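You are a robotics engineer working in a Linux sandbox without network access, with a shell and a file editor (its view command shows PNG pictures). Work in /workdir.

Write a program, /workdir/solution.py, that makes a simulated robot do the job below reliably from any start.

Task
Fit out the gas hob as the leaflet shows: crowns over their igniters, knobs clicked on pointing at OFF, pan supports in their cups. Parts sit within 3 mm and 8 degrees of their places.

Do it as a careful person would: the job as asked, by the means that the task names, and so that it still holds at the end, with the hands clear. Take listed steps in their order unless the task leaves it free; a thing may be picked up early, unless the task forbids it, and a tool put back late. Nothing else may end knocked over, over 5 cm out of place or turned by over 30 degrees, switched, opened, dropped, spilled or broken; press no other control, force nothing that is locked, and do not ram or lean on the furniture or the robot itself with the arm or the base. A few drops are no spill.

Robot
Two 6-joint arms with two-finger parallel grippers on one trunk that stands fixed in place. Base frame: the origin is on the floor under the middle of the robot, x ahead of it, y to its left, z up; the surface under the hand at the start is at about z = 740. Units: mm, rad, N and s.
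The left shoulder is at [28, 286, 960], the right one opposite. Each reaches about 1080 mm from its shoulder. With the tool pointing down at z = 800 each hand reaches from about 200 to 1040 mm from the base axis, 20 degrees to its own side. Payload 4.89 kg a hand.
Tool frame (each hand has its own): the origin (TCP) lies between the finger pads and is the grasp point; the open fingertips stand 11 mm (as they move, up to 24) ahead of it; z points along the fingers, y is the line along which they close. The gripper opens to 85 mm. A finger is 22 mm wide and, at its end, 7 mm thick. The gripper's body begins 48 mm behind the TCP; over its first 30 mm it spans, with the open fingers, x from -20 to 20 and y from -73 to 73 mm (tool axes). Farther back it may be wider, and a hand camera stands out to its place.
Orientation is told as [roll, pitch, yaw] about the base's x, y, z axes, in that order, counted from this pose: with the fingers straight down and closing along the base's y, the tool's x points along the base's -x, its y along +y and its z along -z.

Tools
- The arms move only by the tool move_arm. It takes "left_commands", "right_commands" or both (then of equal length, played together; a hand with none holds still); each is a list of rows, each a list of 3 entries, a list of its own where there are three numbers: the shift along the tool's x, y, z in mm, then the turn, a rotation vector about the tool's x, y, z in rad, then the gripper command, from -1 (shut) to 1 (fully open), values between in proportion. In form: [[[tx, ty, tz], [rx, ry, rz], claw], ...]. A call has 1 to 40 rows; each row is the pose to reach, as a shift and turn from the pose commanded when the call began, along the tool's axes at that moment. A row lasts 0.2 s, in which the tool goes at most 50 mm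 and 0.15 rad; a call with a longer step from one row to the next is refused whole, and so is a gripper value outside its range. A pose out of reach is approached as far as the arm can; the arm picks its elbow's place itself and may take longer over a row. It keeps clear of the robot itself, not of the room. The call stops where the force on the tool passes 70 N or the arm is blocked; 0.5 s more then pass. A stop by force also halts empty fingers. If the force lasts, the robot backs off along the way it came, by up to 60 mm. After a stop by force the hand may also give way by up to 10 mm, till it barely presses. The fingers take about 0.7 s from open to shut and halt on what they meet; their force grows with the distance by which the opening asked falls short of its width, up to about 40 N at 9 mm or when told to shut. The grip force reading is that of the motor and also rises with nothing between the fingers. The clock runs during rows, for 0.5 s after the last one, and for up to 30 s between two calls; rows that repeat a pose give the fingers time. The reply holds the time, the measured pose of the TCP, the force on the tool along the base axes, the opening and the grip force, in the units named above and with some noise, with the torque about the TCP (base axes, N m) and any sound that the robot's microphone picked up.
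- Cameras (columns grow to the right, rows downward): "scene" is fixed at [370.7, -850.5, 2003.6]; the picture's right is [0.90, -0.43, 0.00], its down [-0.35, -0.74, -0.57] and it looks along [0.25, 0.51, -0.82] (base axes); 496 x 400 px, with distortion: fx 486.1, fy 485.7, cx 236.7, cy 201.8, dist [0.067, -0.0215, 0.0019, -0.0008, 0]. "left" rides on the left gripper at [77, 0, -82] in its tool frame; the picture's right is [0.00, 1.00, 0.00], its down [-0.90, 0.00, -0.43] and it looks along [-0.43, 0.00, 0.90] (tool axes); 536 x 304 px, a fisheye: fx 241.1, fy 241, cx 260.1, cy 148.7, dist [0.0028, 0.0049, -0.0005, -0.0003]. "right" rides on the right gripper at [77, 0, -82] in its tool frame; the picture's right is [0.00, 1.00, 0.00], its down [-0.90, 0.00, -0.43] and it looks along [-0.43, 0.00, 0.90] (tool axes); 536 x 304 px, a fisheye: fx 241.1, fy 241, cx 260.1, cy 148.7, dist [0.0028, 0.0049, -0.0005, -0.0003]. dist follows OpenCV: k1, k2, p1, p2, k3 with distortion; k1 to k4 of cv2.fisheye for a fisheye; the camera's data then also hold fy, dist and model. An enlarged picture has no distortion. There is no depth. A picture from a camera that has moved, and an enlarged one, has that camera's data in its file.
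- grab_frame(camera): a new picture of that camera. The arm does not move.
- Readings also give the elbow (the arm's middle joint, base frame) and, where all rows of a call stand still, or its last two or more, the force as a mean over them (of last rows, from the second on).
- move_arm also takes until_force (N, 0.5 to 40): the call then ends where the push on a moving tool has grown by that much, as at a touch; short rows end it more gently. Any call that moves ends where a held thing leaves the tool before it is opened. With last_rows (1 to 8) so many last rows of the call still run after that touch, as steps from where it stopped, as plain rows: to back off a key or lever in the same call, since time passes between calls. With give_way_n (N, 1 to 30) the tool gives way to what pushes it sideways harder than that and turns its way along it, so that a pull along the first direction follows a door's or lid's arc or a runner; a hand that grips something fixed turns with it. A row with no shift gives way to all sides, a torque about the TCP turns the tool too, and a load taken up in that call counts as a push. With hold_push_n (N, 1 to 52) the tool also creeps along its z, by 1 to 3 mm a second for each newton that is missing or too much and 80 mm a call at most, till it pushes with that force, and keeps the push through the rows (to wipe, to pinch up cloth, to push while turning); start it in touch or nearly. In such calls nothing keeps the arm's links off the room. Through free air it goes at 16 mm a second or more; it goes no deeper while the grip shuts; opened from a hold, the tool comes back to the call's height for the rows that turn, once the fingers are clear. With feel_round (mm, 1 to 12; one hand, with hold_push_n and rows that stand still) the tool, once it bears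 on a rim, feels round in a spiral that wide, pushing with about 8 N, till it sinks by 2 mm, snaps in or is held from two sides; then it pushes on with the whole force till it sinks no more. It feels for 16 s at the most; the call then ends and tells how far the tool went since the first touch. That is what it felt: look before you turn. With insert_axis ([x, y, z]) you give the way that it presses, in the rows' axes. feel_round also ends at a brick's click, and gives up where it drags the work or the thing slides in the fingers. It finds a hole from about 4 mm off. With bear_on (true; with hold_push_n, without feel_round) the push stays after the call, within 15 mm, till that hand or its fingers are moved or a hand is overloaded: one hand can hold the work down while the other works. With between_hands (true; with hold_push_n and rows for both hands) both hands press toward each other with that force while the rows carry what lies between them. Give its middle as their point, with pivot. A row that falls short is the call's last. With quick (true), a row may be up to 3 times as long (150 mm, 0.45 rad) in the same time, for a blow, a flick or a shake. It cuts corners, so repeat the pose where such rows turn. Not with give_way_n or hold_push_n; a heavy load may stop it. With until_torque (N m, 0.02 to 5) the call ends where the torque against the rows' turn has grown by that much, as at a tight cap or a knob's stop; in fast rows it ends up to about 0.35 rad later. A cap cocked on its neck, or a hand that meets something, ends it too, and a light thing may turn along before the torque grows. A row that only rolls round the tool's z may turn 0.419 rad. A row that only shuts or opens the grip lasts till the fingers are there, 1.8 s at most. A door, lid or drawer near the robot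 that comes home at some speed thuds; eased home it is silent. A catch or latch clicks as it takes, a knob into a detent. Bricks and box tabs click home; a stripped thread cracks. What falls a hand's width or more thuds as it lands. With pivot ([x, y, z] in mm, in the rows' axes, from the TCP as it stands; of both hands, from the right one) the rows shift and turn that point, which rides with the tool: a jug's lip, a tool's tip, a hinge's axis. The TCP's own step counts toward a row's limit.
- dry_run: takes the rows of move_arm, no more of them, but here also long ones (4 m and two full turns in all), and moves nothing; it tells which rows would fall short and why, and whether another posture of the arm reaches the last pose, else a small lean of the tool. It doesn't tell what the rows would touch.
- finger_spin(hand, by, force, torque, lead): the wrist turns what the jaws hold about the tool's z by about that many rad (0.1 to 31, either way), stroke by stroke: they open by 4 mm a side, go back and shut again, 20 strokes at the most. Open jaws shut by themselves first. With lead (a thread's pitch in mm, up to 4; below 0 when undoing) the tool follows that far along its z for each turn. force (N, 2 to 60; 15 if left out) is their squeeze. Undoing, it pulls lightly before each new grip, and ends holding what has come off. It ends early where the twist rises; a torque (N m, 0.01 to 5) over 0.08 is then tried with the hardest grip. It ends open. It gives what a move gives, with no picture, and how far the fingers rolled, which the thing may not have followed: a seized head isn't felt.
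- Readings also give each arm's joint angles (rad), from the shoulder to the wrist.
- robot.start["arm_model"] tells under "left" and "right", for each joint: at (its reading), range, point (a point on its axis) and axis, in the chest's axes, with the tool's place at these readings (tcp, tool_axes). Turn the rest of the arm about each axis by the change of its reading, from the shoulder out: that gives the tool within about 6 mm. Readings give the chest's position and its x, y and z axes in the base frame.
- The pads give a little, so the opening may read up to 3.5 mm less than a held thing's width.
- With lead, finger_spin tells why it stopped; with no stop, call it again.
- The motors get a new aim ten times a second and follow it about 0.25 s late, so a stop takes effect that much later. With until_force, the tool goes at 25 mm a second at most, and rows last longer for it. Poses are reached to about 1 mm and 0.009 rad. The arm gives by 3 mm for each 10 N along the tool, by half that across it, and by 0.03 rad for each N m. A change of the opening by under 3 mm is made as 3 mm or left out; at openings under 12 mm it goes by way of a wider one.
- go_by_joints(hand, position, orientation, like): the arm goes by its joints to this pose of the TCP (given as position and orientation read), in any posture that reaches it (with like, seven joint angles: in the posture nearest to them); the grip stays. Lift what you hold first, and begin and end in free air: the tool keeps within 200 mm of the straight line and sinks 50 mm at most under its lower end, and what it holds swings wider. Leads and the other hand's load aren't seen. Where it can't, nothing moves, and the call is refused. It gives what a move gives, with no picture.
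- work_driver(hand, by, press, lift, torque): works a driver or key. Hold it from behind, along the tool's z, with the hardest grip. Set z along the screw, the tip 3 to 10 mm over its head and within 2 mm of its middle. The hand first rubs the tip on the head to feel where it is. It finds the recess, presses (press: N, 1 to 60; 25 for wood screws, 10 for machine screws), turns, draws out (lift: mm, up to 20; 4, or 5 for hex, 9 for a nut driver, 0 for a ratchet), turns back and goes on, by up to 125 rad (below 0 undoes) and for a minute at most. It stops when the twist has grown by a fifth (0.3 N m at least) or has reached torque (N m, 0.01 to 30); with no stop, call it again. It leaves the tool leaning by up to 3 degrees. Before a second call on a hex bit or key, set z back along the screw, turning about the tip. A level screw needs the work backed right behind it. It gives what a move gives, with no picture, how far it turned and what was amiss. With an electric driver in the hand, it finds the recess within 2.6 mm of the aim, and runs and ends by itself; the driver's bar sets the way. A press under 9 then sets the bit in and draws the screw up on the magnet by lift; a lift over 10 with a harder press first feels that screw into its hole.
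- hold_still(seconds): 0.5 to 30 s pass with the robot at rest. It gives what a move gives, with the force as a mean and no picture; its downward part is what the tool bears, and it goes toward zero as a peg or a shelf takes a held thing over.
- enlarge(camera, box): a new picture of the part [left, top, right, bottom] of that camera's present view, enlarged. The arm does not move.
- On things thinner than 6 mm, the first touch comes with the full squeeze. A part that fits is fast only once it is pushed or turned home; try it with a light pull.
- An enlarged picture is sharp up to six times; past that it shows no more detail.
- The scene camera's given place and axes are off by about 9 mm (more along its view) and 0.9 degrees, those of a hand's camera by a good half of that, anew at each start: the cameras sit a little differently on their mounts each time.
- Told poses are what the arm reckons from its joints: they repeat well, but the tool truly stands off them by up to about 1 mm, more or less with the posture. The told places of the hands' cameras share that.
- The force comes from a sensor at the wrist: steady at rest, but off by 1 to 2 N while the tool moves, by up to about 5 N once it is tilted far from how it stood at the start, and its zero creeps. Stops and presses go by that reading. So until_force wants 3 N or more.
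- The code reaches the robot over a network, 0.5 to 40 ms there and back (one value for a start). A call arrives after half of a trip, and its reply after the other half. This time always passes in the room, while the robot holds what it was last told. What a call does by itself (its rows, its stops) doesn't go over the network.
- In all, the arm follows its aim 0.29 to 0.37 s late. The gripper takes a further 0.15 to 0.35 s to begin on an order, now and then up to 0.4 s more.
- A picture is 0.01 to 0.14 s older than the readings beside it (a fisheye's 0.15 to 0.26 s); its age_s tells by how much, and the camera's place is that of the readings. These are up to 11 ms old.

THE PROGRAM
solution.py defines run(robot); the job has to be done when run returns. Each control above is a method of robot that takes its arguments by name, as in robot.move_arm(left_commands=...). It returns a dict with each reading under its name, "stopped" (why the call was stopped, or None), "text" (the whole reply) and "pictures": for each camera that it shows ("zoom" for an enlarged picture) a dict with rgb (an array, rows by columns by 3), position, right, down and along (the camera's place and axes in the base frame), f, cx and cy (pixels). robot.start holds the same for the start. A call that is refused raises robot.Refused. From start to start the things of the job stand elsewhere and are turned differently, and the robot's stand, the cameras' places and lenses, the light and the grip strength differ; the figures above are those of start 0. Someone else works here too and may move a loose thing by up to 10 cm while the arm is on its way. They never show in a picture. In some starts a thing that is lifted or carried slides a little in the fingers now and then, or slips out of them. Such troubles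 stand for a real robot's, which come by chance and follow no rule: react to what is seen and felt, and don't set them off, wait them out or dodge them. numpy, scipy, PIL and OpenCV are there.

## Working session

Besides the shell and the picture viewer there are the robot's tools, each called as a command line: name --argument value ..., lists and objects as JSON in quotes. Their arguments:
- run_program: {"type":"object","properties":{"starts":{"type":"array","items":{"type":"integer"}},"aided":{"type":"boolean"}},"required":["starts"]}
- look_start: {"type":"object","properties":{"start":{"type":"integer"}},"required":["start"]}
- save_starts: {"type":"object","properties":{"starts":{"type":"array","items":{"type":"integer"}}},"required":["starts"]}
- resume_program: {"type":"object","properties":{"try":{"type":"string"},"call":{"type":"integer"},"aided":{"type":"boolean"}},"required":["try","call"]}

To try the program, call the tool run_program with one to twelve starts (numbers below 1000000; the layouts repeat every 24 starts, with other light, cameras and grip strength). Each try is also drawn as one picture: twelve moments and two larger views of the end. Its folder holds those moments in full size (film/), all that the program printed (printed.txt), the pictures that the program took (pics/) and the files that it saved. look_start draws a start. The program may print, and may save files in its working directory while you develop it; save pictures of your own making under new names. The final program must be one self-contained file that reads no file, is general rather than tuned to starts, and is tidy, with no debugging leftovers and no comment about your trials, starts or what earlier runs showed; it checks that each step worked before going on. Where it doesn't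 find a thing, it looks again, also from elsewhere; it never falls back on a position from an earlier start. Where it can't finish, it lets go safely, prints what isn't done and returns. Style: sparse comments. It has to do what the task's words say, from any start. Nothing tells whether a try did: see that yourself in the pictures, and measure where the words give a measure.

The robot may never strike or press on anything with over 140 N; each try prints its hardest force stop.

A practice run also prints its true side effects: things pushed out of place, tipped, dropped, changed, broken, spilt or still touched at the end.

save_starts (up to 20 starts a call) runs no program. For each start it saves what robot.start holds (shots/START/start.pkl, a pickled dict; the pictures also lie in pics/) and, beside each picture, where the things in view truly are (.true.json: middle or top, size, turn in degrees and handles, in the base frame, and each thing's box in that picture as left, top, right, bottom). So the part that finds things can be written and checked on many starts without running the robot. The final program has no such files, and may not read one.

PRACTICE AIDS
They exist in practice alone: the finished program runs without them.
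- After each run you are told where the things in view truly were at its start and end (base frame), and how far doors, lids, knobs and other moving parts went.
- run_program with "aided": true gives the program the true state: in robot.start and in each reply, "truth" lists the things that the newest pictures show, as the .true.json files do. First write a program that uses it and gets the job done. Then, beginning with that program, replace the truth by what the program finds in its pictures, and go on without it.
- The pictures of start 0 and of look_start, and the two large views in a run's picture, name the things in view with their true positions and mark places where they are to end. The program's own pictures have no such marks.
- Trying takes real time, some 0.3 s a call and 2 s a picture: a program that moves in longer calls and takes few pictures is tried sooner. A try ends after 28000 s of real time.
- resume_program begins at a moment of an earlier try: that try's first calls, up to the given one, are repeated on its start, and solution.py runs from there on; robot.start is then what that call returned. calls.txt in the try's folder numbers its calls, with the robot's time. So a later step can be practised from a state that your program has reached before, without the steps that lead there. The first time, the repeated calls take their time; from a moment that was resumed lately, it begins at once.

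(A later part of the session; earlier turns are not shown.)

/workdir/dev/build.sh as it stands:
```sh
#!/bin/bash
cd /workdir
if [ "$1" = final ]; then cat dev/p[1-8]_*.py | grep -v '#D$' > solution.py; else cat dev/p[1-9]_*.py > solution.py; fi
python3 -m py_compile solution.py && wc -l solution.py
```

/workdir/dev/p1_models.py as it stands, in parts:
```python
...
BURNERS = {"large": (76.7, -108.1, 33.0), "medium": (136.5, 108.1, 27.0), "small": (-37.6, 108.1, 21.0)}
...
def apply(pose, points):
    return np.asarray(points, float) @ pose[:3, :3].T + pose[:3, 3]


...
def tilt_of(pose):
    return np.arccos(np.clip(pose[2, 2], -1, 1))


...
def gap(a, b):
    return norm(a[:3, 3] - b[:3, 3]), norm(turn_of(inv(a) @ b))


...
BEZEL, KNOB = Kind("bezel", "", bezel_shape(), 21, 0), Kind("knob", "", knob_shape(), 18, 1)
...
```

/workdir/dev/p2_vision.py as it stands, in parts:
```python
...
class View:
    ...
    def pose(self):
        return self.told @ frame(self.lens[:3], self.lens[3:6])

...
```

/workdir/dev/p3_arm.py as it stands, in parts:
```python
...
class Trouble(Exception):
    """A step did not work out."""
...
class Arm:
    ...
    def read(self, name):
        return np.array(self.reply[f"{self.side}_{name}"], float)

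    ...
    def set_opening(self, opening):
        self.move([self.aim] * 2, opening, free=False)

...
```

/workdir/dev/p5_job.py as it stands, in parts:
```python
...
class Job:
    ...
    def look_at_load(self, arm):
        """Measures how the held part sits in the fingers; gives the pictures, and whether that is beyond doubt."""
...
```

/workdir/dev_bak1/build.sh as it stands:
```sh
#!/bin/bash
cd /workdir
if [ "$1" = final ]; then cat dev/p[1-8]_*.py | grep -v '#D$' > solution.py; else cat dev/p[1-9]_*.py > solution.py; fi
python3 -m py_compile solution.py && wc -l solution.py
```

```bash
cd /workdir; cat dev/p3_arm.py dev/p4_plan.py
```

```text
# ---------------------------------------------------------------- arms

class Trouble(Exception):
    """A step did not work out."""


class Missing(Trouble):
    """A part is nowhere to be seen."""


class Arm:
    UPPER, FORE, SIDE, WRIST, TOOL = 425.0, 392.0, 134.0, 100.0, 242.0

    def __init__(self, robot, side):
        self.robot, self.side, self.reply = robot, side, robot.start
        self.mirror = np.diag([1.0, -1.0 if side == "left" else 1.0, 1.0, 1.0])
        self.base = np.add(robot.start["arm_model"][side]["point"][0], robot.start["chest position"])
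        self.aim, self.claw = self.tool, 1.0
        self.lens, self.fisheye = np.zeros(7), robot.grab_frame(camera=side)["pictures"][side]
        self.hob = self.held = self.grip = None
        self.holding = 0.0

    def read(self, name):
        return np.array(self.reply[f"{self.side}_{name}"], float)

    @property
    def tool(self):
        turn = Rotation.from_euler("xyz", self.read("orientation")).as_rotvec()
        return frame(self.read("position"), turn) @ DOWN

    @property
    def opening(self):
        return float(self.read("width"))

    def holds(self):
        return self.opening > max(0.5 * self.holding, self.holding - 10)

    def heard(self):
        return self.reply["text"].partition("heard:")[2].split("\n")[0]

    def posture(self, pose):
        """Heading, lean, swing and roll of the wrist, and the TCP's distance and height (left arm mirrored)."""
        local = self.mirror @ frame(-self.base) @ pose @ self.mirror
        x, z, at = local[:3, 0], local[:3, 2], local[:3, 3]
        wrist = at - self.TOOL * z
        heading = np.arctan2(wrist[1], wrist[0]) - np.arcsin(min(1, self.SIDE / np.hypot(*wrist[:2])))
        out, across = spin(heading)[:3, 0], spin(heading)[:3, 1]
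        lean, swing = np.arctan2(z @ out, -z[2]), np.arcsin(z @ across)
        back = -np.cos(lean) * out - (0, 0, np.sin(lean))
        return np.array([heading, lean, swing, np.arctan2(x @ np.cross(z, back), x @ back), at @ out, at[2]])

    def pose_of(self, posture):
        heading, lean, swing, roll, out, height = posture
        local = frame(turn=(0, -lean, 0)) @ frame(turn=(swing, 0, 0)) @ DOWN @ spin(roll)
        local[:3, 3] = out, self.SIDE + self.TOOL * np.sin(swing), height
        return frame(self.base) @ self.mirror @ spin(heading) @ local @ self.mirror

    def pose_at(self, target, wrist, point=(0, 0, 0)):
        """The pose with this lean, swing and roll that puts a point of the tool's frame on the target."""
        local = self.mirror @ frame(-self.base)
        x, y, z = apply(local, target)
        ahead, aside, up = apply(local @ self.pose_of([0, *wrist, 0, 0]), point)
        reach = np.sqrt(max(x * x + y * y - aside ** 2, 0))
        return self.pose_of([np.arctan2(y, x) - np.arctan2(aside, reach), *wrist, reach - ahead, z - up])

    def is_easy(self, pose, widest=0.7):
        """Tells whether the wrist stays away from the shoulder and from the swing at which its axes line up."""
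        _, lean, swing, _, out, _ = self.posture(pose)
        return abs(swing) < widest and out - self.TOOL * np.sin(lean) > 180

    def spare(self, pose):
        """The reach left over at a pose, negative where the arm can't take it."""
        _, lean, swing, roll, out, height = self.posture(pose)
        length = self.TOOL * np.cos(swing)
        ahead = out - length * np.sin(lean) - self.WRIST * np.cos(lean)
        up = height + length * np.cos(lean) - self.WRIST * np.sin(lean)
        stretch = np.hypot(ahead, up)
        bend = np.arccos(np.clip((stretch ** 2 + self.FORE ** 2 - self.UPPER ** 2) / (2 * stretch * self.FORE), -1, 1))
        if abs(roll) > 3.0 or stretch < 200 or np.arctan2(ahead, up) + bend + lean > 4.6:
            return -10.0
        return self.UPPER + self.FORE - 3 - stretch

    def wrist_points(self, pose):
        """The lowest points of the wrist's housings and of the forearm's end."""
        heading, lean, swing, _, out, height = self.posture(pose)
        centre = np.array([out, 0, height]) - self.TOOL * np.cos(swing) * np.array([np.sin(lean), 0, -np.cos(lean)])
        joint = centre - self.WRIST * np.array([np.cos(lean), 0, np.sin(lean)])
        middles = [centre + (0, self.SIDE, 0)] + [joint + (0, y, 0) for y in (self.SIDE + 20, 70, -20)] + [joint - (90, 0, 0)]
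        around = [(0, 0, -45)] + [(40 * np.cos(a), 40 * np.sin(a), -25) for a in np.arange(6) * np.pi / 3]
        points = (np.array(middles)[:, None] + np.array(around)).reshape(-1, 3)
        return apply(frame(self.base) @ self.mirror @ spin(heading), points)

    def swing_to(self, start, end, step=45.0):
        """Poses along a smooth way round the shoulder that keeps the wrist within its range."""
        a, b = self.posture(start), self.posture(end)
        change = np.abs(b - a)
        length = change[0] * max(a[4], b[4]) + np.hypot(change[4], change[5]) + self.TOOL * change[2]
        count = int(max(length / step, change[:4].sum() * 45 / (0.135 * step)) * 1.25) + 2
        shares = np.interp(np.arange(1, count + 1) / count, (0, 0.2, 0.8, 1), (0, 0.125, 0.875, 1))
        return [self.pose_of(a + share * (b - a)) for share in shares[:-1]] + [end]

    @staticmethod
    def line_to(start, end, step=40.0):
        distance, angle = gap(start, end)
        count = int(max(distance / step, angle / 0.12)) + 1
        return [blend(start, end, k / count) for k in range(1, count + 1)]

    def move(self, poses, opening=None, free=True, **options):
        """Runs through the poses; gives the reason if it was stopped. Free moves also track the arm's lasting offset."""
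        if opening is not None:
            self.claw = float(np.clip(opening / 42.5 - 1, -1, 1))
        poses = list(poses)
        while poses:
            steps = [inv(self.aim) @ pose for pose in poses[:40]]
            count = next((k for k, step in enumerate(steps) if norm(turn_of(step)) > 2.8), len(steps))
            rows = [[step[:3, 3].tolist(), turn_of(step).tolist(), self.claw] for step in steps[:count]]
            try:
                self.reply = self.robot.move_arm(**{f"{self.side}_commands": rows}, **options)
            except self.robot.Refused as refusal:
                raise Trouble(f"a move was refused ({refusal})") from refusal
            self.aim, poses = poses[count - 1], poses[count:]
            distance, angle = gap(self.aim, self.tool)
            if self.reply["stopped"]:
                self.aim = self.tool
                return self.reply["stopped"]
            if free and (distance > 10 or angle > 0.05):
                log("SHORT", distance, angle, self.posture(self.aim), self.posture(self.tool), self.read("joint angles"))  #D
                self.aim = self.tool
                return FELL_SHORT
            if free:
                self.aim = blend(self.aim, self.tool, 0.8 if distance > 1.5 or angle > 0.01 else 0.2)
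        return None

    def set_opening(self, opening):
        self.move([self.aim] * 2, opening, free=False)

    def picture(self):
        return View(self.robot.grab_frame(camera=self.side)["pictures"][self.side], self.lens, self.opening)

    def enlarge(self, box):
        reply = self.robot.enlarge(camera=self.side, box=[int(round(edge)) for edge in box])
        return View(reply["pictures"]["zoom"], self.lens, self.opening)

    def close_up(self, points, margin):
        """An enlarged picture that holds the points with a margin in mm, as far as the camera sees them."""
        local = apply(inv(self.tool @ CAMERA @ frame(self.lens[:3], self.lens[3:6])), np.atleast_2d(points))
        pixels = project(self.fisheye, local)
        size = np.array(self.fisheye["rgb"].shape[1::-1])
        half = np.clip(np.ptp(pixels, axis=0).max() / 2 + margin * self.fisheye["f"] / norm(local, axis=1).min(), 30, 135)
        middle = np.clip((pixels.min(0) + pixels.max(0)) / 2, half, size - half)
        return self.enlarge(np.r_[middle - half, middle + half])

    def viewpoint(self, target, distance, roll, lean):
        """The pose, leaning as asked or further out, that puts the target in the clear part of the picture."""
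        sight = CAMERA[:3, 3] + distance * np.array([-0.26, 0, 0.966])
        poses = (self.pose_at(target, (outward, 0, roll), sight) for outward in np.arange(lean, 1.0, 0.05))
        return next((pose for pose in poses if self.spare(pose) > 8 and self.is_easy(pose)), None)

    def trim(self, pose):
        """Takes out what the joints' friction has left of the way to a pose."""
        for _ in range(4):
            distance, angle = gap(self.tool, pose)
            if distance < 0.4 and angle < 0.006:
                break
            self.aim = self.tool
            self.move(self.line_to(self.aim, pose), free=False)
        self.aim = self.tool

    def lower(self, pose, force, step):
        """Goes straight to a pose in short steps; tells whether it met something."""
        return self.move(self.line_to(self.aim, pose, step), free=False, until_force=force) is not None

    def press(self, force, rows, **options):
        """Pushes straight down with a force and eases off again; gives the sounds that it made."""
        down = (-self.aim[2, :3]).tolist()
        stop = self.move([self.aim] * rows, free=False, hold_push_n=force, insert_axis=down, **options)
        sounds = self.heard()
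        log("press", force, options, self.read("ft_force"), sounds, stop and stop[-70:])  #D
        if not stop or self.read("ft_force")[2] > 8:
            self.move([self.aim] * 6, free=False, hold_push_n=2, insert_axis=down, give_way_n=2)
        self.aim = self.tool
        return sounds

    def shut_on(self, thing, width):
        """Shuts the fingers; if they stop at the width, the thing counts as held."""
        self.set_opening(0)
        log("shut", self.opening, width, self.read("grasp_force"), self.read("ft_force"))  #D
        if -4.5 < self.opening - width < 2.5:
            self.held, self.grip, self.holding = thing, inv(self.tool) @ thing.pose, self.opening
        return bool(self.held)

    def release(self):
        self.held = None
        self.set_opening(min(85, self.opening + 12))


# ---------------------------------------------------------------- planning

class Thing:
    def __init__(self, kind, pose):
        self.kind, self.pose, self.slot = kind, pose, None

    @property
    def middle(self):
        return apply(self.pose, (0, 0, self.kind.waist))

    @property
    def toppled(self):
        return tilt_of(self.pose) > 1


class Slot:
    """A place on the hob. Its part engages from entry mm above it; fingertips find ground at that height of the part."""

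    def __init__(self, name, kind, place, entry, ground, after=()):
        self.name, self.kind, self.pose = name, kind, frame(place)
        self.entry, self.ground, self.after = entry, ground, after


def leaflet_order():
    knobs = dict(zip(("left", "middle", "right"), SPINDLES))
    crowns = [Slot(f"{size} crown", CROWNS[size], (x, y, 1), 15, 7) for size, (x, y, _) in BURNERS.items()]
    caps = [Slot(f"{size} cap", CAPS[size], (x, y, 13), 8, -5, [crown]) for crown, (size, (x, y, _)) in zip(crowns, BURNERS.items())]
    bezels = [Slot(f"{side} bezel", BEZEL, (x, y, 0), 12, 0) for side, (x, y) in knobs.items()]
    knobs = [Slot(f"{side} knob", KNOB, (x, y, 12), 13, -4, [bezel]) for bezel, (side, (x, y)) in zip(bezels, knobs.items())]
    supports = [Slot(LONG.name, LONG, (*SUPPORTS["long"][:2], 0), 6, 0, caps[1:]),
                Slot(SQUARE.name, SQUARE, (*SUPPORTS["square"][:2], 0), 6, 27, caps[:1])]
    return crowns + caps + bezels + knobs + supports


class Grasp:
    """The tool's pose in a part's frame, with the pads' lowest corner at the floor height over the spot."""

    def __init__(self, spot, floor, yaw, tilt, width, cost=0.0, fits=True):
        inset = np.clip(11 - 10 * abs(tilt), 4, 11)
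        self.pose = (frame((*spot, floor + inset * abs(np.sin(tilt))), (0, 0, yaw)) @ frame(turn=(0, tilt, 0)) @ DOWN
                     @ frame((np.sign(tilt) * (11 - inset), 0, -fingertip(width))))
        self.floor, self.width, self.fits = floor, width, fits
        self.opening = min(85, round(width + 11))
        self.cost = cost + 3 * tilt ** 2 + (3 * -tilt if tilt < 0 else tilt)

    def clears(self, points, room):
        return gripper_shape(self.opening).distance(apply(inv(self.pose), points)) > room


@lru_cache(maxsize=None)
def grasps_of(kind):
    """Ways to hold a part; those that don't fit serve only to bring it nearer."""
    width = 2 * kind.radius
    if kind.family == "crown":
        return [Grasp((0, 0), 9.5 if abs(np.sin(yaw)) < 0.75 else 13.5, yaw, tilt, width - 0.5,
                      abs(yaw) + 2 * (abs(np.sin(yaw)) > 0.75), abs(yaw) < 0.7) for yaw in YAWS for tilt in TILTS]
    if kind.family in ("cap", "bezel"):
        return [Grasp((0, 0), 5 if kind.family == "cap" else 1.2, yaw, tilt, width) for yaw in YAWS for tilt in TILTS]
    if kind is KNOB:
        return ([Grasp((0, 0), 13, yaw, tilt, 12, 0, tilt == 0) for yaw in (0, np.pi) for tilt in TILTS]
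                + [Grasp((0, 0), 1.5, yaw, tilt, width, 1, False) for yaw in YAWS for tilt in TILTS])
    bars = [(37.5, k * np.pi / 2, 6, 33) for k in range(4)]
    if kind is LONG:
        bars = [(19, k * np.pi / 2, (6, 7.6)[k % 2], (32, 27)[k % 2]) for k in range(4)]
    return [Grasp((out * np.cos(way), out * np.sin(way)), floor, way + turn, tilt, width)
            for out, way, width, floor in bars for turn in (0, np.pi) for tilt in TILTS[:3]]


def grasps_toppled(thing):
    """Ways to hold a toppled part across its waist, the nearer to its underside the better."""
    kind, pose, grasps = thing.kind, thing.pose, []
    middle, ground = thing.middle, apply(pose, kind.shape.skin)[:, 2].min()
    base = inv(pose) @ frame((*middle[:2], ground), (0, 0, np.arctan2(pose[1, 2], pose[0, 2])))
    for yaw in YAWS:
        for tilt in TILTS:
            grasp = Grasp((0, 0), max(1.2, middle[2] - ground - 5), yaw, tilt, 2 * kind.radius)
            grasp.pose = base @ grasp.pose
            if abs(grasp.pose[2, 1]) < 0.1 and grasp.pose[2, 2] > 0.5 and grasp.clears(kind.shape.skin, 1.5):
                grasps.append(grasp)
    return grasps


def ways_round(kind):
    count = kind.turns or 36
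    return [spin(2 * np.pi * k / count) for k in range(count)]


class World:
    """What is known to stand on the table, and the ways between it."""

    def __init__(self, hob):
        self.hob, self.things, self.fixtures, self.tried = hob, [], [], []

    def shapes(self, skip=None):
        return [(HOB, self.hob)] + [(thing.kind.shape, thing.pose) for thing in self.things if thing is not skip]

    def on_hob(self, place, margin=0):
        (low, high), local = HOB_BODY.bounds, apply(inv(self.hob), place)
        return bool(((low - margin < local) & (local < high + margin))[:2].all())

    def clearance(self, points, skip=None, most=20.0, with_hob=True):
        low, high = points.min(0), points.max(0)
        for shape, pose in self.shapes(skip) + self.fixtures + [(SIDE_WALL, self.hob)] + [(HOB_BODY, self.hob)] * with_hob:
            a, b = shape.bounds
            middle, half = apply(pose, (a + b) / 2), np.abs(pose[:3, :3]) @ (b - a) / 2 + most
            if (middle - half < high).all() and (middle + half > low).all():
                near = points[(np.abs(points - middle) < half).all(1)]
                if len(near):
                    most = min(most, shape.distance(apply(inv(pose), near)))
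        return most

    @staticmethod
    def hand_points(arm, pose, opening):
        return np.vstack([apply(pose, gripper_shape(opening).skin), apply(pose, CAMERA_BODY.skin), arm.wrist_points(pose)])

    def hand_cost(self, arm, pose, opening, thing):
        """What speaks against having the hand round a thing at this pose; infinite where it can't be done."""
        spare = min(arm.spare(pose), arm.spare(raised(pose, HOVER)))
        if spare < 4:
            return np.inf
        on_hob = self.on_hob(apply(pose, (0, 0, 20)))
        points = self.hand_points(arm, pose, opening)
        ground = self.hob[2, 3] + (0 if on_hob else TABLE)
        room = self.clearance(points, thing, 12, not on_hob)
        behind = (points - pose[:3, 3]) @ pose[:3, 2] < -20
        if room < 1.5 or points[behind, 2].min() < ground + 8 or not arm.is_easy(pose):
            return np.inf
        swing, roll = np.abs(arm.posture(pose)[2:4])
        tries = sum(np.less(gap(pose, earlier), (15, 0.3)).all() for earlier in self.tried)
        return 12 / room + 12 / spare + 0.1 * roll + 0.3 * swing + 3 * max(0, roll - 2.8) + tries

    def best_way(self, arms, thing, goals, for_fitting):
        """The cheapest arm, grasp and goal pose with which a thing can be both taken and put down."""
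        best, known = (np.inf,), {}
        for grasp in sorted(grasps_of(thing.kind), key=lambda g: g.cost):
            if for_fitting and not grasp.fits:
                continue
            for arm in arms:
                if grasp.cost + 2 > best[0]:
                    return best
                cost = grasp.cost + self.hand_cost(arm, thing.pose @ grasp.pose, grasp.opening, thing)
                for goal, extra in goals if cost + 1 < best[0] else ():
                    key = arm.side, *np.round(goal @ grasp.pose + 1e-4, 2).ravel()
                    if key not in known:
                        known[key] = self.hand_cost(arm, goal @ grasp.pose, grasp.opening, thing)
                    turn = abs(arm.posture(goal @ grasp.pose)[3] - arm.posture(thing.pose @ grasp.pose)[3])
                    if cost + known[key] + extra + 0.05 * turn < best[0]:
                        best = cost + known[key] + extra + 0.05 * turn, arm, grasp, goal
        return best

    def spare_places(self, thing):
        """Free poses on the bare plate or beside the hob, where a thing can be put down for a new grip."""
        spots = [(-75, y, 0) for y in (-110, -160, -60)] if thing.kind in ROUND_KINDS else []
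        spots += [(x, side * y, TABLE) for x in (-130, -30, 70) for y in (350, 450) for side in (-1, 1)]
        places = []
        for spot in spots:
            for yaw in np.arange(-6, 6) * np.pi / 6:
                pose = self.hob @ frame(spot, (0, 0, yaw))
                if self.clearance(apply(pose, thing.kind.shape.skin), thing, 16, spot[2] < 0) > 15:
                    places.append((pose, 0.1 * abs(yaw) + 4 * (spot[2] < 0)))
        return places

    def neighbours(self, thing):
        points = apply(thing.pose, thing.kind.shape.skin)
        return [other for other in self.things if other is not thing and not other.slot and not other.toppled
                and other.kind.shape.distance(apply(inv(other.pose), points)) < 35]

    def meeting(self, giver, taker, grasps):
        """The giver's pose and the taker's grasp with which a part passes most easily from hand to hand."""
        def strain(arm, pose):
            behind = pose @ frame((0, 0, -STAND_OFF))
            own_side = apply(arm.mirror @ pose, (0, 0, -arm.TOOL))[1] < -90
            if not own_side or not all(arm.spare(p) > 20 and arm.is_easy(p, 0.95) for p in (pose, behind)):
                return np.inf
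            return np.square(arm.posture(pose)[1:4]) @ (0.3, 2, 0.1)

        hand = apply(inv(giver.grip), np.vstack([gripper_shape(round(giver.opening + 6)).skin, CAMERA_BODY.skin]))
        grasps = [grasp for grasp in grasps if grasp.cost < 6 and grasp.width > 12 and grasp.clears(hand, 4)
                  and CAMERA_BODY.distance(apply(inv(grasp.pose), hand)) > 8]
        best = np.inf, None, None
        for wrist in product(np.arange(-1.5, 1.9, 0.3), np.arange(0, 1, 0.3), np.arange(-2.8, 2.9, 0.4)):
            pose = giver.pose_at((560, 0, self.hob[2, 3] + 270), wrist)
            cost = strain(giver, pose)
            for grasp in grasps if cost < best[0] else ():
                total = cost + 0.3 * grasp.cost + strain(taker, pose @ giver.grip @ grasp.pose)
                if total < best[0]:
                    best = total, pose, grasp
        log("meeting", len(grasps), best[0])  #D
        if best[0] == np.inf:
            raise Trouble("the hands can't meet")
        return best[1:]

    def route(self, arm, end, opening):
        """The lowest way to a pose that keeps the hand and its load clear."""
        def room(pose):
            points = self.hand_points(arm, pose, round(opening))
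            if arm.held:
                points = np.vstack([points, apply(pose @ arm.grip, arm.held.kind.shape.skin)])
            return self.clearance(points, arm.held, 25) if arm.spare(pose) > -3 else -1

        start, best = arm.aim, (-np.inf, None)
        wanted = min(room(start), room(end)) - 1
        for rise, back in ((0, 0), (25, 0), (50, 0), (25, 70), (80, 0), (50, 140), (120, 70), (180, 140), (260, 200)):
            level = max(start[2, 3], end[2, 3]) + rise - arm.base[2]
            stops = [start]
            for pose in (start, end):
                posture = arm.posture(pose)
                posture[4:] = posture[4] - back * (posture[4] > 600), level
                while arm.spare(arm.pose_of(posture)) < 2 and posture[4] > 500:
                    posture[4] -= 10
                stops.append(arm.pose_of(posture))
            stops.append(end)
            path = [pose for a, b in zip(stops, stops[1:]) if max(gap(a, b)) > 1e-3 for pose in arm.swing_to(a, b)]
            least = min(map(room, path), default=np.inf)
            if least > best[0]:
                best = least, path
            if least >= wanted:
                break
        if best[0] < min(3, wanted):
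            raise Trouble("there is no clear way")
        return best[1] + [end]
```

```bash
cd /workdir; cat dev/p5_job.py dev/p9_debug.py
```

```text
# ---------------------------------------------------------------- the job

class Job:
    SIDE_VIEWS = ((-140, 450, 0, -0.25), (80, 450, 0, -0.25), (220, 370, 0, -0.1), (320, 450, -2.9, 0.25))
    MORE_VIEWS = ((-200, 350, 1.2, 0), (-30, 330, -1.2, 0), (-30, 560, 1.2, 0), (180, 540, -2.9, 0.1), (130, 330, -2.9, 0.2),
                  (370, 350, -2.9, 0.4), (-120, 110, 0, -0.25), (110, 110, 0, -0.25))

    def __init__(self, robot):
        self.arms = [Arm(robot, side) for side in ("right", "left")]
        self.slots = leaflet_order()
        self.world = self.active = None
        self.last_seen = {}

    # ------------------------------------------------------------ moving

    def other(self, arm):
        return self.arms[arm is self.arms[0]]

    def go(self, arm, pose, opening=None):
        path = self.world.route(arm, pose, max(arm.opening, opening or 0))
        stop = arm.move(path, opening)
        if stop:
            raise Trouble(f"the arm was stopped on its way ({stop})")

    def park(self, arm):
        self.go(arm, arm.pose_of([-0.65, 0, 0, 0, 400, 90]), 85)

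    def travel(self, arm, pose, opening=None):
        if self.active is not arm:
            self.active = self.other(arm)
            self.park(self.active)
            self.active = arm
        self.go(arm, pose, opening)

    def look_at(self, target, distance, roll, lean, arms=None):
        """Brings the best placed arm's camera over a target and gives that arm, if any can do it."""
        options = []
        for arm in arms or self.arms:
            pose = arm.viewpoint(target, distance, roll, lean)
            if pose is not None and self.world.clearance(self.world.hand_points(arm, pose, 85)) > 15:
                heading, leaning = arm.posture(pose)[:2]
                options.append((leaning + 0.1 * abs(heading) + 0.1 * (arm is not self.active), arm, pose))
        if not options:
            return None
        _, arm, pose = min(options, key=lambda option: option[0])
        self.travel(arm, pose, 85)
        return arm

    # ------------------------------------------------------------ finding

    def find_hob(self):
        for heading in (None, 0.5, 0.1, -0.3):
            sightings = []
            for arm in self.arms:
                if heading is not None:
                    arm.move(arm.swing_to(arm.aim, arm.pose_of([heading * 0.7, -0.2, 0, 0, 480, 150])))
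                view = arm.picture()
                sightings += [spot_hob(view, PLATE_LEVEL + rise) for rise in ((0,) if heading is None else (0, -40, 40))]
            pose, marks = max(sightings, key=lambda sighting: sighting[1])
            if marks >= 6:
                self.world = World(pose)
                return
        raise Trouble("the hob was not found")

    def learn_camera(self, arm):
        for aside in (0, 25, -25):
            views = []
            for x, y, distance, roll, lean in ((-130, 0, 330, 0, -0.25), (-150, 0, 210, 0, 0.35), (-140, 0, 230, -1.4, 0),
                                               (-150, 0, 210, -2.9, 0.5), (-150, 0, 210, -2.9, -0.1), (-140, 0, 230, 1.4, 0.1),
                                               (80, -30 * arm.mirror[1, 1], 330, 0, -0.1)):
                if self.look_at(apply(self.world.hob, (x, y + aside, 0)), distance, roll, lean, [arm]):
                    views += [arm.enlarge((110, 10, 280, 180)), arm.enlarge((240, 10, 410, 180))]
            keep("cal", views, hob=self.world.hob)  #D
            hob, shares = calibrate(views, self.world.hob) if views else (None, [])
            log(arm.side, "lens", arm.lens * [1, 1, 1, 1e3, 1e3, 1e3, 1e3], hob[:3, 3], yaw_of(hob), np.array(shares))  #D
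            if sum(share > 0.7 for share in shares) >= 8:
                self.world.hob = arm.hob = hob
                return
            arm.lens[:] = 0
        raise Trouble(f"the {arm.side} camera could not be matched to the hob")

    def name_spots(self, arm, view, least, fallen):
        """Takes a close look at each round thing in a picture that isn't known yet."""
        world = self.world
        burners = apply(arm.hob, list(BURNERS.values()))[:, :2]
        for on_hob in (False, True)[:1 + bool(self.last_seen)]:
            level = arm.hob[2, 3] + (0 if on_hob else TABLE)
            for x, y, score in round_spots(view, level + 10):
                guess = frame((x, y, level))
                steep = np.hypot(*(view.pose[:2, 3] - (x, y))) < 0.85 * (view.pose[2, 3] - level)
                known = any(thing.kind in ROUND_KINDS and norm(thing.middle[:2] - (x, y)) < thing.kind.radius + 12
                            for thing in world.things)
                if score > least and steep and not known and world.on_hob(guess[:3, 3], 0 if on_hob else 10) == on_hob:
                    bare_burner = norm(burners - (x, y), axis=1).min() < 8 and fallen in (BEZEL, KNOB)
                    found = identify(arm.close_up((x, y, level + 10), 60), guess, None if bare_burner else fallen)
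                    if found:
                        world.things.append(Thing(*found))

    def name_support(self, views, kind):
        world = self.world
        known = [(thing.kind.shape, thing.pose) for thing in world.things if thing.kind not in ROUND_KINDS]
        for level in world.hob[2, 3] + np.array([TABLE, 0])[:1 + (kind in self.last_seen)]:
            score, pose = find_support(views, kind, level, known)
            if score > 0.4:
                pose = settle(views, kind.shape, pose, (5, 5, 2, 0.02, 0.02, 0.04), (6, 3, 2, 1, 1))
                share = agreement(views, kind.shape, pose)
                log(kind.name, score, share, describe(pose))  #D
                if share > 0.62:
                    world.things.append(Thing(kind, pose))
                    return

    def look_over(self, target, roll, lean, least=0.44, fallen=None):
        arm = self.look_at(target, 350, roll, lean)
        if not arm:
            return []
        view = arm.picture()
        keep("survey", view)  #D
        self.name_spots(arm, view, least, fallen)
        return [view]

    def survey(self):
        world, views, far = self.world, [], []
        for side in (1, -1):
            for x, y, roll, lean in self.SIDE_VIEWS:
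                views += self.look_over(apply(world.hob, (x, side * y, TABLE)), roll, lean)
            far += views[-1:]
        for shape, seen, middle, extent in ((LEAFLET, far, (335, 0), (56, 168, 0.24)), (CARTON, far[:1], (385, 470), (64, 96, 0.32))):
            pose, score = find_near(seen, shape, world.hob @ frame((*middle, TABLE)), extent)
            log("fixture", (inv(world.hob) @ pose)[:2, 3], yaw_of(pose), score)  #D
            world.fixtures.append((shape, pose))
        for kind in (LONG, SQUARE):
            self.name_support(views, kind)

    def loose(self, kind):
        return [thing for thing in self.world.things if thing.kind is kind and not thing.slot]

    def search(self, kind):
        """Looks from more and more places, the nearest to where it was last seen first, for a part of this kind."""
        hob, views = self.world.hob, []
        places = [(apply(hob, (x, side * y, TABLE)), roll, lean)
                  for side in (1, -1) for x, y, roll, lean in self.SIDE_VIEWS + self.MORE_VIEWS]
        if kind in self.last_seen:
            near = np.r_[self.last_seen[kind][:2], hob[2, 3] + TABLE]
            places.sort(key=lambda place: norm(place[0] - near))
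            places[:0] = [(near, 0, -0.25), (near, -2.9, 0.2)]
        self.last_seen.setdefault(kind, hob[:3, 3])
        for count, place in enumerate(places):
            views += self.look_over(*place, 0.4 if count < 2 else 0.36, kind if kind in ROUND_KINDS else None)
            if kind not in ROUND_KINDS and len(views) > 1:
                self.name_support(views[-4:], kind)
            if self.loose(kind):
                return
        raise Missing(f"no {kind.name} was found")

    def lose(self, thing, place):
        self.world.things.remove(thing)
        self.last_seen[thing.kind] = place

    def look_close(self, arm, kind, pose):
        if kind in ROUND_KINDS:
            return [arm.close_up(apply(pose, (0, 0, 10)), kind.radius + 22)]
        return [arm.picture(), arm.close_up(arm.tool[:3, 3], 70)]

    def sight(self, arm, thing, free):
        """Measures a thing where it is thought to be; with free, also its height and tilt."""
        kind, others = thing.kind, self.world.shapes(thing)
        views = self.look_close(arm, kind, thing.pose)
        spread = (4, 4, 2 if free else 0.7, 0.05 * free, 0.05 * free, 0.04 * bool(kind.turns))
        poses = [settle(views, kind.shape, thing.pose, spread, (reach, 2, 1, 0.5, 0.5), others) for reach in (2.5, 8)]
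        share, pose = max(((agreement(views, kind.shape, pose, others), pose) for pose in poses), key=lambda fit: fit[0])
        keep("sight", views, kind, pose, others=others)  #D
        log("sight", kind.name, describe(inv(thing.pose) @ pose), share)  #D
        if share < 0.6 * kind.usual:
            self.lose(thing, thing.pose[:3, 3])
            raise Trouble(f"the {kind.name} is not where it should be")
        thing.pose = pose

    # ------------------------------------------------------------ handling

    def pick(self, arm, thing, grasp):
        self.travel(arm, raised(thing.pose @ grasp.pose, HOVER), grasp.opening)
        self.sight(arm, thing, tilt_of(thing.pose) > 0.03 and not thing.toppled)
        target = thing.pose @ grasp.pose
        arm.move(arm.line_to(arm.aim, raised(target, HOVER)))
        if arm.lower(raised(target, 3), 6, 5):
            self.lose(thing, thing.pose[:3, 3])
            raise Trouble(f"a finger met something beside the {thing.kind.name}")
        if grasp.floor < 3:
            above = grasp.floor + (fingertip(grasp.width) - fingertip(grasp.opening)) * -target[2, 2]
            arm.lower(raised(target, -above - 3), 3, 0.8)
            log("touch", (arm.tool - target)[:3, 3], "expected", -above)  #D
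            target = raised(target, arm.tool[2, 3] - target[2, 3] + above)
        arm.move(arm.line_to(arm.aim, target, 3), free=False)
        if not arm.shut_on(thing, grasp.width):
            self.lose(thing, thing.pose[:3, 3])
            raise Trouble(f"the {thing.kind.name} is not between the fingers")
        self.rise(arm)

    @staticmethod
    def rise(arm):
        top = raised(arm.aim, HOVER)
        while arm.spare(top) < 0 and gap(top, arm.aim)[0] < 90:
            top = top @ frame((0, 0, -5))
        stop = arm.move(arm.line_to(arm.aim, top, 10))
        if stop == FELL_SHORT:
            stop = arm.move(arm.line_to(arm.aim, top, 10))
        if stop:
            raise Trouble(f"lifting was stopped ({stop})")

    def let_go(self, arm):
        arm.release()
        self.rise(arm)

    @staticmethod
    def make_sure_of_load(arm):
        if not arm.holds():
            raise Trouble(f"the {arm.held.kind.name} has left the fingers")

    def look_at_load(self, arm):
        """Measures how the held part sits in the fingers; gives the pictures, and whether that is beyond doubt."""
        kind = arm.held.kind
        self.make_sure_of_load(arm)
        views = self.look_close(arm, kind, arm.tool @ arm.grip)
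        grip, share = find_held(views, kind, arm.grip)
        keep("held", views, kind, views[0].tool @ grip)  #D
        log("held", describe(inv(arm.grip) @ grip), share, arm.opening)  #D
        slid, arm.grip = gap(grip, arm.grip)[0], grip
        return views, share > 0.7 * kind.usual and slid < 6

    def line_up(self, arm, goal):
        """Brings the held part over a goal on the hob and gives the tool's pose that will put it there."""
        for _ in range(4):
            self.travel(arm, raised(arm.hob @ goal @ inv(arm.grip), HOVER))
            views, sure = self.look_at_load(arm)
            if sure:
                others = [(arm.held.kind.shape, views[0].tool @ arm.grip)] + self.world.shapes(arm.held)[1:]
                hob = settle(views, HOB, arm.hob, (0.8, 0.8, 0.3, 0, 0, 0), (2, 1, 0.5), others)
                log("target", describe(inv(arm.hob) @ hob), agreement(views, HOB, hob, others))  #D
                return hob @ goal @ inv(arm.grip)
        raise Trouble(f"the {arm.held.kind.name} sits askew in the fingers")

    @staticmethod
    def fingers_below(arm, height):
        """How far the fingertips reach below a height of the held part."""
        corners = [(x, 0, fingertip(arm.opening)) for x in (-11, 11)]
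        return max(0, height - apply(inv(arm.grip), corners)[:, 2].min())

    def insert(self, arm, slot, goal):
        for _ in range(4):
            target = self.line_up(arm, goal)
            blocked = self.fingers_below(arm, slot.ground)
            if blocked > 4.5 or self.world.hand_cost(arm, raised(target, blocked), round(arm.opening + 12), arm.held) == np.inf:
                raise Trouble(f"the {slot.kind.name} needs a new grip")
            arm.move(arm.line_to(arm.aim, raised(target, HOVER)))
            if not arm.lower(raised(target, slot.entry + 3), 5, 5):
                arm.trim(raised(target, slot.entry + 3))
                log("trim", (arm.tool - target)[:3, 3], arm.read("ft_force"))  #D
                home = self.click_on(arm, target) if slot.kind is KNOB else self.ease_in(arm, target, blocked)
                if home and arm.holds():
                    return
            self.make_sure_of_load(arm)
            self.rise(arm)
        raise Trouble(f"the {slot.kind.name} does not go into its place")

    @staticmethod
    def ease_in(arm, target, blocked):
        """Lowers a part into its seat; if it stops on a rim, feels round for the way in."""
        for force in (4, 7, 14):
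            if force < 10:
                arm.lower(raised(target, -4), force, 1.2)
            else:
                arm.press(force, 2, feel_round=3)
            log("down", (arm.tool - target)[:3, 3], arm.read("ft_force"), blocked)  #D
            if arm.tool[2, 3] - target[2, 3] < 1.5 + (blocked + 1.5) * (blocked > 0):
                return True
        return False

    @staticmethod
    def click_on(arm, target):
        """Feels a knob onto its spindle and pushes it home till it snaps."""
        arm.lower(raised(target, -4), 4, 1.2)
        log("down", (arm.tool - target)[:3, 3], arm.read("ft_force"))  #D
        sounds = arm.heard()
        for _ in range(3):
            if "snap" not in sounds and arm.holds():
                on_top = arm.tool[2, 3] - target[2, 3] > 3
                sounds = arm.press(52, 2, feel_round=4) if on_top else arm.press(52, 10, give_way_n=3)
                log("push", (arm.tool - target)[:3, 3], arm.read("ft_force"), sounds)  #D
        return "snap" in sounds and arm.tool[2, 3] - target[2, 3] < 3

    def set_down(self, arm, place):
        thing, target = arm.held, place @ inv(arm.grip)
        self.travel(arm, raised(target, HOVER))
        self.make_sure_of_load(arm)
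        if not arm.lower(raised(target, 10), 5, 5):
            arm.lower(raised(target, -6), 4, 1.2)
        log("set down", (arm.tool - target)[:3, 3])  #D
        thing.pose = place
        self.let_go(arm)

    def put_aside(self, arm, more_places=()):
        """Puts the held part down at the handiest free place; tells whether there was one."""
        places = self.world.spare_places(arm.held) + list(more_places)
        costs = [extra + self.world.hand_cost(arm, place @ inv(arm.grip), round(arm.opening + 12), arm.held)
                 for place, extra in places]
        if min(costs, default=np.inf) < np.inf:
            self.set_down(arm, places[np.argmin(costs)][0])
        return not arm.held

    def hand_over(self, giver, grasps):
        """Passes the held part to the other hand and gives that arm."""
        thing, taker = giver.held, self.other(giver)
        self.look_at_load(giver)
        pose, grasp = self.world.meeting(giver, taker, grasps)
        log("hand over", giver.posture(pose), taker.posture(pose @ giver.grip @ grasp.pose))  #D
        self.go(giver, pose)
        self.look_at_load(giver)
        held = Thing(thing.kind, taker.hob @ inv(giver.hob) @ giver.tool @ giver.grip)
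        target = held.pose @ grasp.pose
        self.go(taker, target @ frame((0, 0, -STAND_OFF)), grasp.opening)
        keep("taker", taker.close_up(held.pose[:3, 3], 60), thing.kind, held.pose)  #D
        taken = not taker.lower(target, 6, 4) and taker.shut_on(held, grasp.width)
        leaving = giver if taken else taker
        leaving.release()
        if taken:
            taker.held, self.active = thing, taker
        leaving.move(leaving.line_to(leaving.aim, leaving.aim @ frame((0, 0, -STAND_OFF)), 15))
        self.park(leaving)
        if not taken:
            raise Trouble(f"the other hand did not get the {thing.kind.name}")
        return taker

    def set_upright(self, thing):
        """Takes a toppled part by its underside, passes it to the other hand and puts it down the right way up."""
        options = [(grasp.cost + self.world.hand_cost(arm, thing.pose @ grasp.pose, grasp.opening, thing), arm, grasp)
                   for grasp in grasps_toppled(thing) for arm in self.arms]
        cost, arm, grasp = min(options, key=lambda option: option[0], default=(np.inf, None, None))
        if cost == np.inf:
            return False
        log("== upright", thing.kind.name, arm.side, describe(thing.pose), arm.posture(thing.pose @ grasp.pose)[1:4])  #D
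        self.world.tried.append(thing.pose @ grasp.pose)
        self.pick(arm, thing, grasp)
        if not self.put_aside(self.hand_over(arm, grasps_of(thing.kind))):
            raise Trouble(f"there is no free place for the {thing.kind.name}")
        self.lose(thing, thing.pose[:3, 3])
        return True

    def is_seated(self, hob, slot, pose):
        errors = [inv(hob @ slot.pose @ turn) @ pose for turn in ways_round(slot.kind)]
        error = min(errors, key=lambda e: abs(yaw_of(e)))
        turn = abs(yaw_of(error)) * bool(slot.kind.turns)
        log("seated?", describe(error))  #D
        return norm(error[:2, 3]) < 2.4 and abs(error[2, 3]) < 2.4 and max(tilt_of(error), turn) < min(0.09, 3 / slot.kind.radius + 0.005)

    def carry(self, thing, slot=None):
        """Fits an upright part into a slot, or else moves it to a free place; tells whether there is a way to."""
        world = self.world
        goals = [(world.hob @ slot.pose @ turn, 0) for turn in ways_round(slot.kind)] if slot else world.spare_places(thing)
        _, *way = world.best_way(self.arms, thing, goals, bool(slot))
        if not way:
            return False
        arm, grasp, goal = way
        log("==", slot.name if slot else "relay " + thing.kind.family, arm.side, bool(slot), thing.pose[:2, 3], arm.posture(thing.pose @ grasp.pose)[1:4], arm.posture(goal @ grasp.pose)[1:4], "t", arm.reply["time"])  #D
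        world.tried += [pose @ grasp.pose for pose in (thing.pose, goal)[:1 + bool(slot)]]
        self.pick(arm, thing, grasp)
        goal = inv(world.hob) @ goal
        if slot:
            self.insert(arm, slot, goal)
            thing.slot, thing.pose = slot, arm.hob @ goal
            self.let_go(arm)
            self.check(arm, thing)
        else:
            self.set_down(arm, arm.hob @ goal)
        return True

    def fit_once(self, slot):
        """Takes one step towards filling a slot: fits a part, moves it for a new grip, rights it or makes room round it."""
        world = self.world
        if not self.loose(slot.kind):
            self.search(slot.kind)
        things = sorted(self.loose(slot.kind), key=lambda thing: (not world.on_hob(thing.pose[:3, 3]), thing.pose[0, 3]))
        if any(self.set_upright(thing) if thing.toppled else self.carry(thing, slot) or self.carry(thing) for thing in things):
            return
        if any(self.carry(other) for thing in things for other in world.neighbours(thing)):
            return
        for thing in things:
            self.lose(thing, thing.pose[:3, 3])
        raise Trouble(f"the {slot.kind.name} can't be gripped where it lies")

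    def check(self, arm, thing):
        """Looks whether a fitted part sits right; if not, it counts as loose again."""
        slot, fitted, thing.slot = thing.slot, thing.pose, None
        self.sight(arm, thing, True)
        if not self.is_seated(arm.hob, slot, thing.pose):
            raise Trouble(f"the {slot.kind.name} does not sit right")
        thing.slot, thing.pose = slot, fitted

    def inspect(self, slots):
        """Looks again at the fitted parts that are still in sight."""
        for slot in slots:
            thing = self.filled(slot)
            covered = slot.kind.family in ("crown", "bezel") and any(slot in other.after for other in self.slots if self.filled(other))
            if thing and not covered:
                with suppress(Trouble):
                    arm = self.look_at(apply(thing.pose, (0, 0, 15)), 190 + 0.6 * slot.kind.radius, 0, 0)
                    log("inspect", slot.name, arm and arm.side)  #D
                    if arm:
                        self.check(arm, thing)

    def recover(self):
        """Ends with empty hands in free air, putting down whatever is still held."""
        arm = self.active
        thing = arm.held
        with suppress(Trouble):
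            self.park(self.other(arm))
        for _ in range(3):
            with suppress(Trouble):
                if arm.held and arm.holds():
                    self.put_aside(arm, [(thing.pose, 3)] if thing.toppled or tilt_of(thing.pose) < 0.03 else [])
        if arm.held:
            if arm.holds():
                arm.lower(raised(arm.aim, -350), 4, 3)
            self.lose(thing, arm.tool[:3, 3])
        with suppress(Trouble):
            self.let_go(arm)

    def filled(self, slot):
        return next((thing for thing in self.world.things if thing.slot is slot), None)

    def fill(self, slot):
        self.world.tried.clear()
        for _ in range(10):
            if self.filled(slot) or not all(map(self.filled, slot.after)):
                return
            try:
                self.fit_once(slot)
            except Trouble as trouble:
                log("TROUBLE", trouble, "t", self.active.reply["time"], self.active.tool[:3, 3], self.active.opening, self.active.heard())  #D
                self.recover()
                if isinstance(trouble, Missing):
                    return

    def work(self):
        self.find_hob()
        for arm in self.arms:
            self.learn_camera(arm)
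        self.survey()
        parts, supports = self.slots[:-2], self.slots[-2:]
        for stage, watched in ((parts, supports[0].after + supports[1].after), (supports, self.slots)):
            for _ in range(2):
                for slot in stage:
                    self.fill(slot)
                done = [slot for slot in stage if self.filled(slot)]
                self.inspect(watched)
                if all(map(self.filled, done)):
                    break

    def run(self):
        try:
            self.work()
        except Exception as trouble:
            import traceback; log("CRASH", traceback.format_exc())  #D
            print(f"Stopped: {trouble}.")
            if self.active:
                self.recover()
        for arm in self.arms if self.world else ():
            with suppress(Trouble):
                self.park(arm)
        undone = [slot.name for slot in self.slots if not (self.world and self.filled(slot))]
        print(f"Not fitted: {', '.join(undone)}." if undone else "The hob is fitted out.")


def run(robot):
    Job(robot).run()


import pickle, time as _time  #D
_count = [0]  #D
np.set_printoptions(suppress=True, precision=2, linewidth=200)  #D
def log(*items):  #D
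    with open("log.txt", "a") as f:  #D
        print(*[round(float(i), 3) if isinstance(i, (float, np.floating)) else i for i in items], file=f)  #D
def describe(p):  #D
    return "[%.2f %.2f %.2f | %.1f %.1f %.1f]" % (*p[:3, 3], *np.degrees(turn_of(p)))  #D
def _name(shape):  #D
    return next((k.name for k in ROUND_KINDS + [LONG, SQUARE] if k.shape is shape), "hob")  #D
def keep(tag, views, kind=None, pose=None, others=(), **more):  #D
    views = views if isinstance(views, list) else [views]  #D
    _count[0] += 1  #D
    log("   #%03d" % _count[0], tag)  #D
    pickle.dump(dict(tag=tag, views=[(v.picture, v.lens.copy(), v.opening) for v in views], kind=kind and kind.name, pose=pose,  #D
                     others=[(_name(s), p) for s, p in others], **more), open("k%03d_%s.pkl" % (_count[0], tag), "wb"))  #D
```

```bash
cd /workdir; cat dev/x3.py; cat dev/summ.py; cat dev/show.py; cat dev/lib.py
```

```text
def topple(job, kind, tilt, roll, index=0):
    world = job.world
    thing = [t for t in job.loose(kind) if not t.toppled][index]
    rest = kind.toppled(tilt, roll)
    options = [(g.cost + world.hand_cost(a, thing.pose @ g.pose, g.opening, thing), a, g) for g in grasps_of(kind) if g.width > 12 and (kind.family != "crown" or tilt > 2 or 0.4 < abs(g.pose[0, 1]) < 0.7) for a in job.arms]
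    _, arm, grasp = min(options, key=lambda o: o[0])
    log("== topple", kind.name, tilt, arm.side)
    job.pick(arm, thing, grasp)
    if abs(tilt - np.pi / 2) < 0.1:
        roll = yaw_of(inv(arm.grip)) + np.pi / 2 if kind is KNOB else roll
        rest = kind.toppled(tilt, roll)
    for extra in (0, np.pi, 0.7, -0.7, 2.4, -2.4) if kind is KNOB else (0, -2 * roll):
        try:
            rest = kind.toppled(tilt, roll + extra)
            world.meeting(arm, job.other(arm), grasps_toppled(Thing(kind, rest)))
            break
        except Trouble:
            pass
    taker = job.hand_over(arm, grasps_toppled(Thing(kind, rest)))
    job.look_at_load(taker)
    spots = [(x, y, TABLE) for x in range(-180, 230, 45) for y in range(-560, 561, 40) if abs(y) > 280] + [(-75, y, 0) for y in (-160, -70)]
    best = (np.inf,)
    for spot in spots:
        pose = world.hob @ frame(spot)
        if world.clearance(apply(pose, kind.shape.skin), thing, 50, spot[2] < 0) > (45 if spot[2] else 15):
            for yaw in YAWS[::3]:
                place = pose @ spin(yaw) @ rest
                cost = world.hand_cost(taker, place @ inv(taker.grip), round(taker.opening + 12), thing) + 1.0 * (spot[2] == 0)
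                if cost < best[0]:
                    best = cost, place
    job.set_down(taker, best[1])
    log("placed", describe(best[1]))
    return thing


def run(robot):
    job = Job(robot)
    job.find_hob()
    for arm in job.arms:
        job.learn_camera(arm)
    job.survey()
    things = []
    for kind, tilt, roll in ((CAPS["large"], np.pi, 0), (KNOB, np.pi, 0), (CAPS["small"], np.pi, 0), (KNOB, np.pi / 2, 0.7), (CROWNS["medium"], np.pi, 0),
                             (KNOB, 2.27, np.pi / 2), (CROWNS["small"], np.pi / 2, np.pi - 1.05)):
        try:
            things.append(topple(job, kind, tilt, roll))
        except Exception:
            import traceback; log("CRASH", traceback.format_exc())
            job.recover()
    for thing in things:
        for roll, lean, off in ((0, -0.25, (0, 0, 0)), (-2.9, 0.2, (40, 60, 0)), (1.2, 0, (-50, -60, 0))):
            arm = job.look_at(thing.pose[:3, 3] + off, 350, roll, lean)
            if arm:
                r = robot.grab_frame(camera=arm.side)
                keep("lying", [arm.picture(), arm.close_up(thing.pose[:3, 3], 60)], thing.kind, thing.pose, level=arm.hob[2, 3], truth=r["truth"])
    for arm in job.arms:
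        job.park(arm)
import sys,glob,re
for d in sorted(glob.glob(f"/workdir/runs/{sys.argv[1]}*")):
    L=[l.rstrip() for l in open(d+"/log.txt")]
    print("###",d.split("/")[-1], "picks",sum(l.startswith("==") for l in L), "relays",sum(l.startswith("==") and " False " in l for l in L))
    cur=""; last=""
    for l in L:
        if l.startswith("   #"): last=l.strip().split()[0]; continue
        if l.startswith("=="): cur=" ".join(l.split()[1:4]); trims=0
        if l.startswith("inspect"): cur=l
        flag=None
        n=[float(x) for x in re.findall(r"-?\d+\.?\d*(?:e-?\d+)?",l)]
        if l.startswith(("TROUBLE","CRASH")): flag=1
        if l.startswith("held") and (max(map(abs,n[:3]))>3 or max(map(abs,n[3:6]))>3.5 or n[6]<(0.55 if "crown" in cur else 0.7)): flag=1
        if l.startswith("sight") and (max(map(abs,n[:3]))>3 or n[6]<(0.5 if "crown" in cur else 0.66)): flag=1
        if l.startswith("seated?") and (max(map(abs,n[:3]))>1.9 or max(map(abs,n[3:5]))>3): flag=1
        if l.startswith("down") and "knob" not in cur and n[2]>1.8 and prev.startswith("down"): flag=1
        if l.startswith("push") and ("snap" not in l or abs(n[2])>1.8): flag=1
        if l.startswith("target") and max(map(abs,n[:3]))>1.2: flag=1
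        if l.startswith("press 14"): flag=1
        if l.startswith("touch") and abs(n[2]-n[3])>2.2: flag=1
        if " lens " in l and sorted(n[11:])[2]<0.75: flag=1
        prev=l
        if flag: print("  ",last,cur,"|",l.replace("the arm was stopped on its way (stopped in row","(row").replace("; the commanded pose is now the measured one","")[:125])
exec(open("/workdir/dev/lib.py").read())
run,cols,size=sys.argv[1],int(sys.argv[2]),int(sys.argv[3])
ims=[]
for n in sys.argv[4:]:
    f=glob.glob(f"/workdir/runs/{run}*/k{int(n):03d}_*.pkl")[0]
    d=load(f)
    for v in d["views"]: ims.append(overlay(v,d["shape"],d["pose"],d["others"],size,os.path.basename(f)[:-4]))
mont(ims,"/workdir/v/a.png",cols,size)
import sys, pickle, json, glob, time, os
src = "".join(open(f"/workdir/dev/{n}").read() for n in sorted(os.listdir("/workdir/dev")) if n[0]=="p" and n[1].isdigit())
exec(compile(src, "solution", "exec"))
sys.path.insert(0,"/workdir/dev")
from mont import mont
def bgr(p): return cv2.cvtColor(np.asarray(p["rgb"] if isinstance(p,dict) else p.picture["rgb"],np.uint8),cv2.COLOR_RGB2BGR)
def truth(S):
    out=[]
    for f in glob.glob(f"/workdir/shots/{S}/pics/*.true.json"):
        d=json.load(open(f))
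        if isinstance(d,dict):
            d=[v for v in d.values() if isinstance(v,list)][0]
        for t in d:
            if not any(t["centre"]==o["centre"] for o in out): out.append(t)
    return out
np.set_printoptions(suppress=True,precision=3,linewidth=160)
KINDS={k.name:k for k in ROUND_KINDS+[LONG,SQUARE]}
def load(f):
    d=pickle.load(open(f,"rb"))
    d["views"]=[View(*v) for v in d["views"]]
    d["kind"]=KINDS.get(d["kind"])
    d["shape"]=d["kind"].shape if d["kind"] else HOB
    d["others"]=[(KINDS[n].shape if n in KINDS else HOB,p) for n,p in d["others"]]
    return d
def overlay(view,shape=None,pose=None,others=(),size=536,text=None):
    im=bgr(view); s=size/max(im.shape[:2]); im=cv2.resize(im,None,fx=s,fy=s,interpolation=cv2.INTER_CUBIC)
    if pose is not None:
        pts,_,px,n,sg=view.edges(shape,pose,others)
        if len(pts):
            near=max(1.0,0.35*view.pixels_per_mm(pose,pts)); o,st=view.nearest_edges(px,n,sg,1.5*near)
            for q,g in zip(px,(np.abs(o)<near)&(st>0.18)):
                cv2.circle(im,tuple(np.rint(((q+.5)*s-.5)*8).astype(int)),10,(0,200,0) if g else (255,0,255),-1,cv2.LINE_AA,3)
    if text: cv2.putText(im,text,(4,16),0,0.55,(0,0,255),1)
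    return im
```

```bash
cd /workdir; python3 - <<'E'
import re
def sub(f,a,b):
    s=open(f).read(); assert s.count(a)==1,(f,a,s.count(a)); open(f,"w").write(s.replace(a,b))
J="dev/p5_job.py"
sub(J,'''        slid, arm.grip = gap(grip, arm.grip)[0], grip
        return views''','''        slid = gap(grip, arm.grip)[0]
        if share > 0.45 * kind.usual:
            arm.grip = grip
        return views''')
sub(J,"tilt_of(thing.pose) > 0.03 and not thing.toppled)","abs(thing.pose[2, 2]) < 0.9995)")
sub(J,'''        burners = apply(arm.hob, list(BURNERS.values()))[:, :2]
''','')
sub(J,'''                    bare_burner = norm(burners - (x, y), axis=1).min() < 8 and fallen in (BEZEL, KNOB)
''','')
sub(J,"None if bare_burner else fallen)","fallen)")
sub(J,'''        if not taken:
            raise Trouble(f"the other hand did not get the {thing.kind.name}")
        return taker''','''        if not taken:
            raise Trouble(f"the other hand did not get the {thing.kind.name}")
        taker.set_opening(0)
        self.look_at_load(taker)
        return taker''')
sub("dev/p4_plan.py",'5 if kind.family == "cap" else 1.2','3.5 if kind.family == "cap" else 1.2')
E
dev/build.sh
```

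```text
1693 solution.py
```

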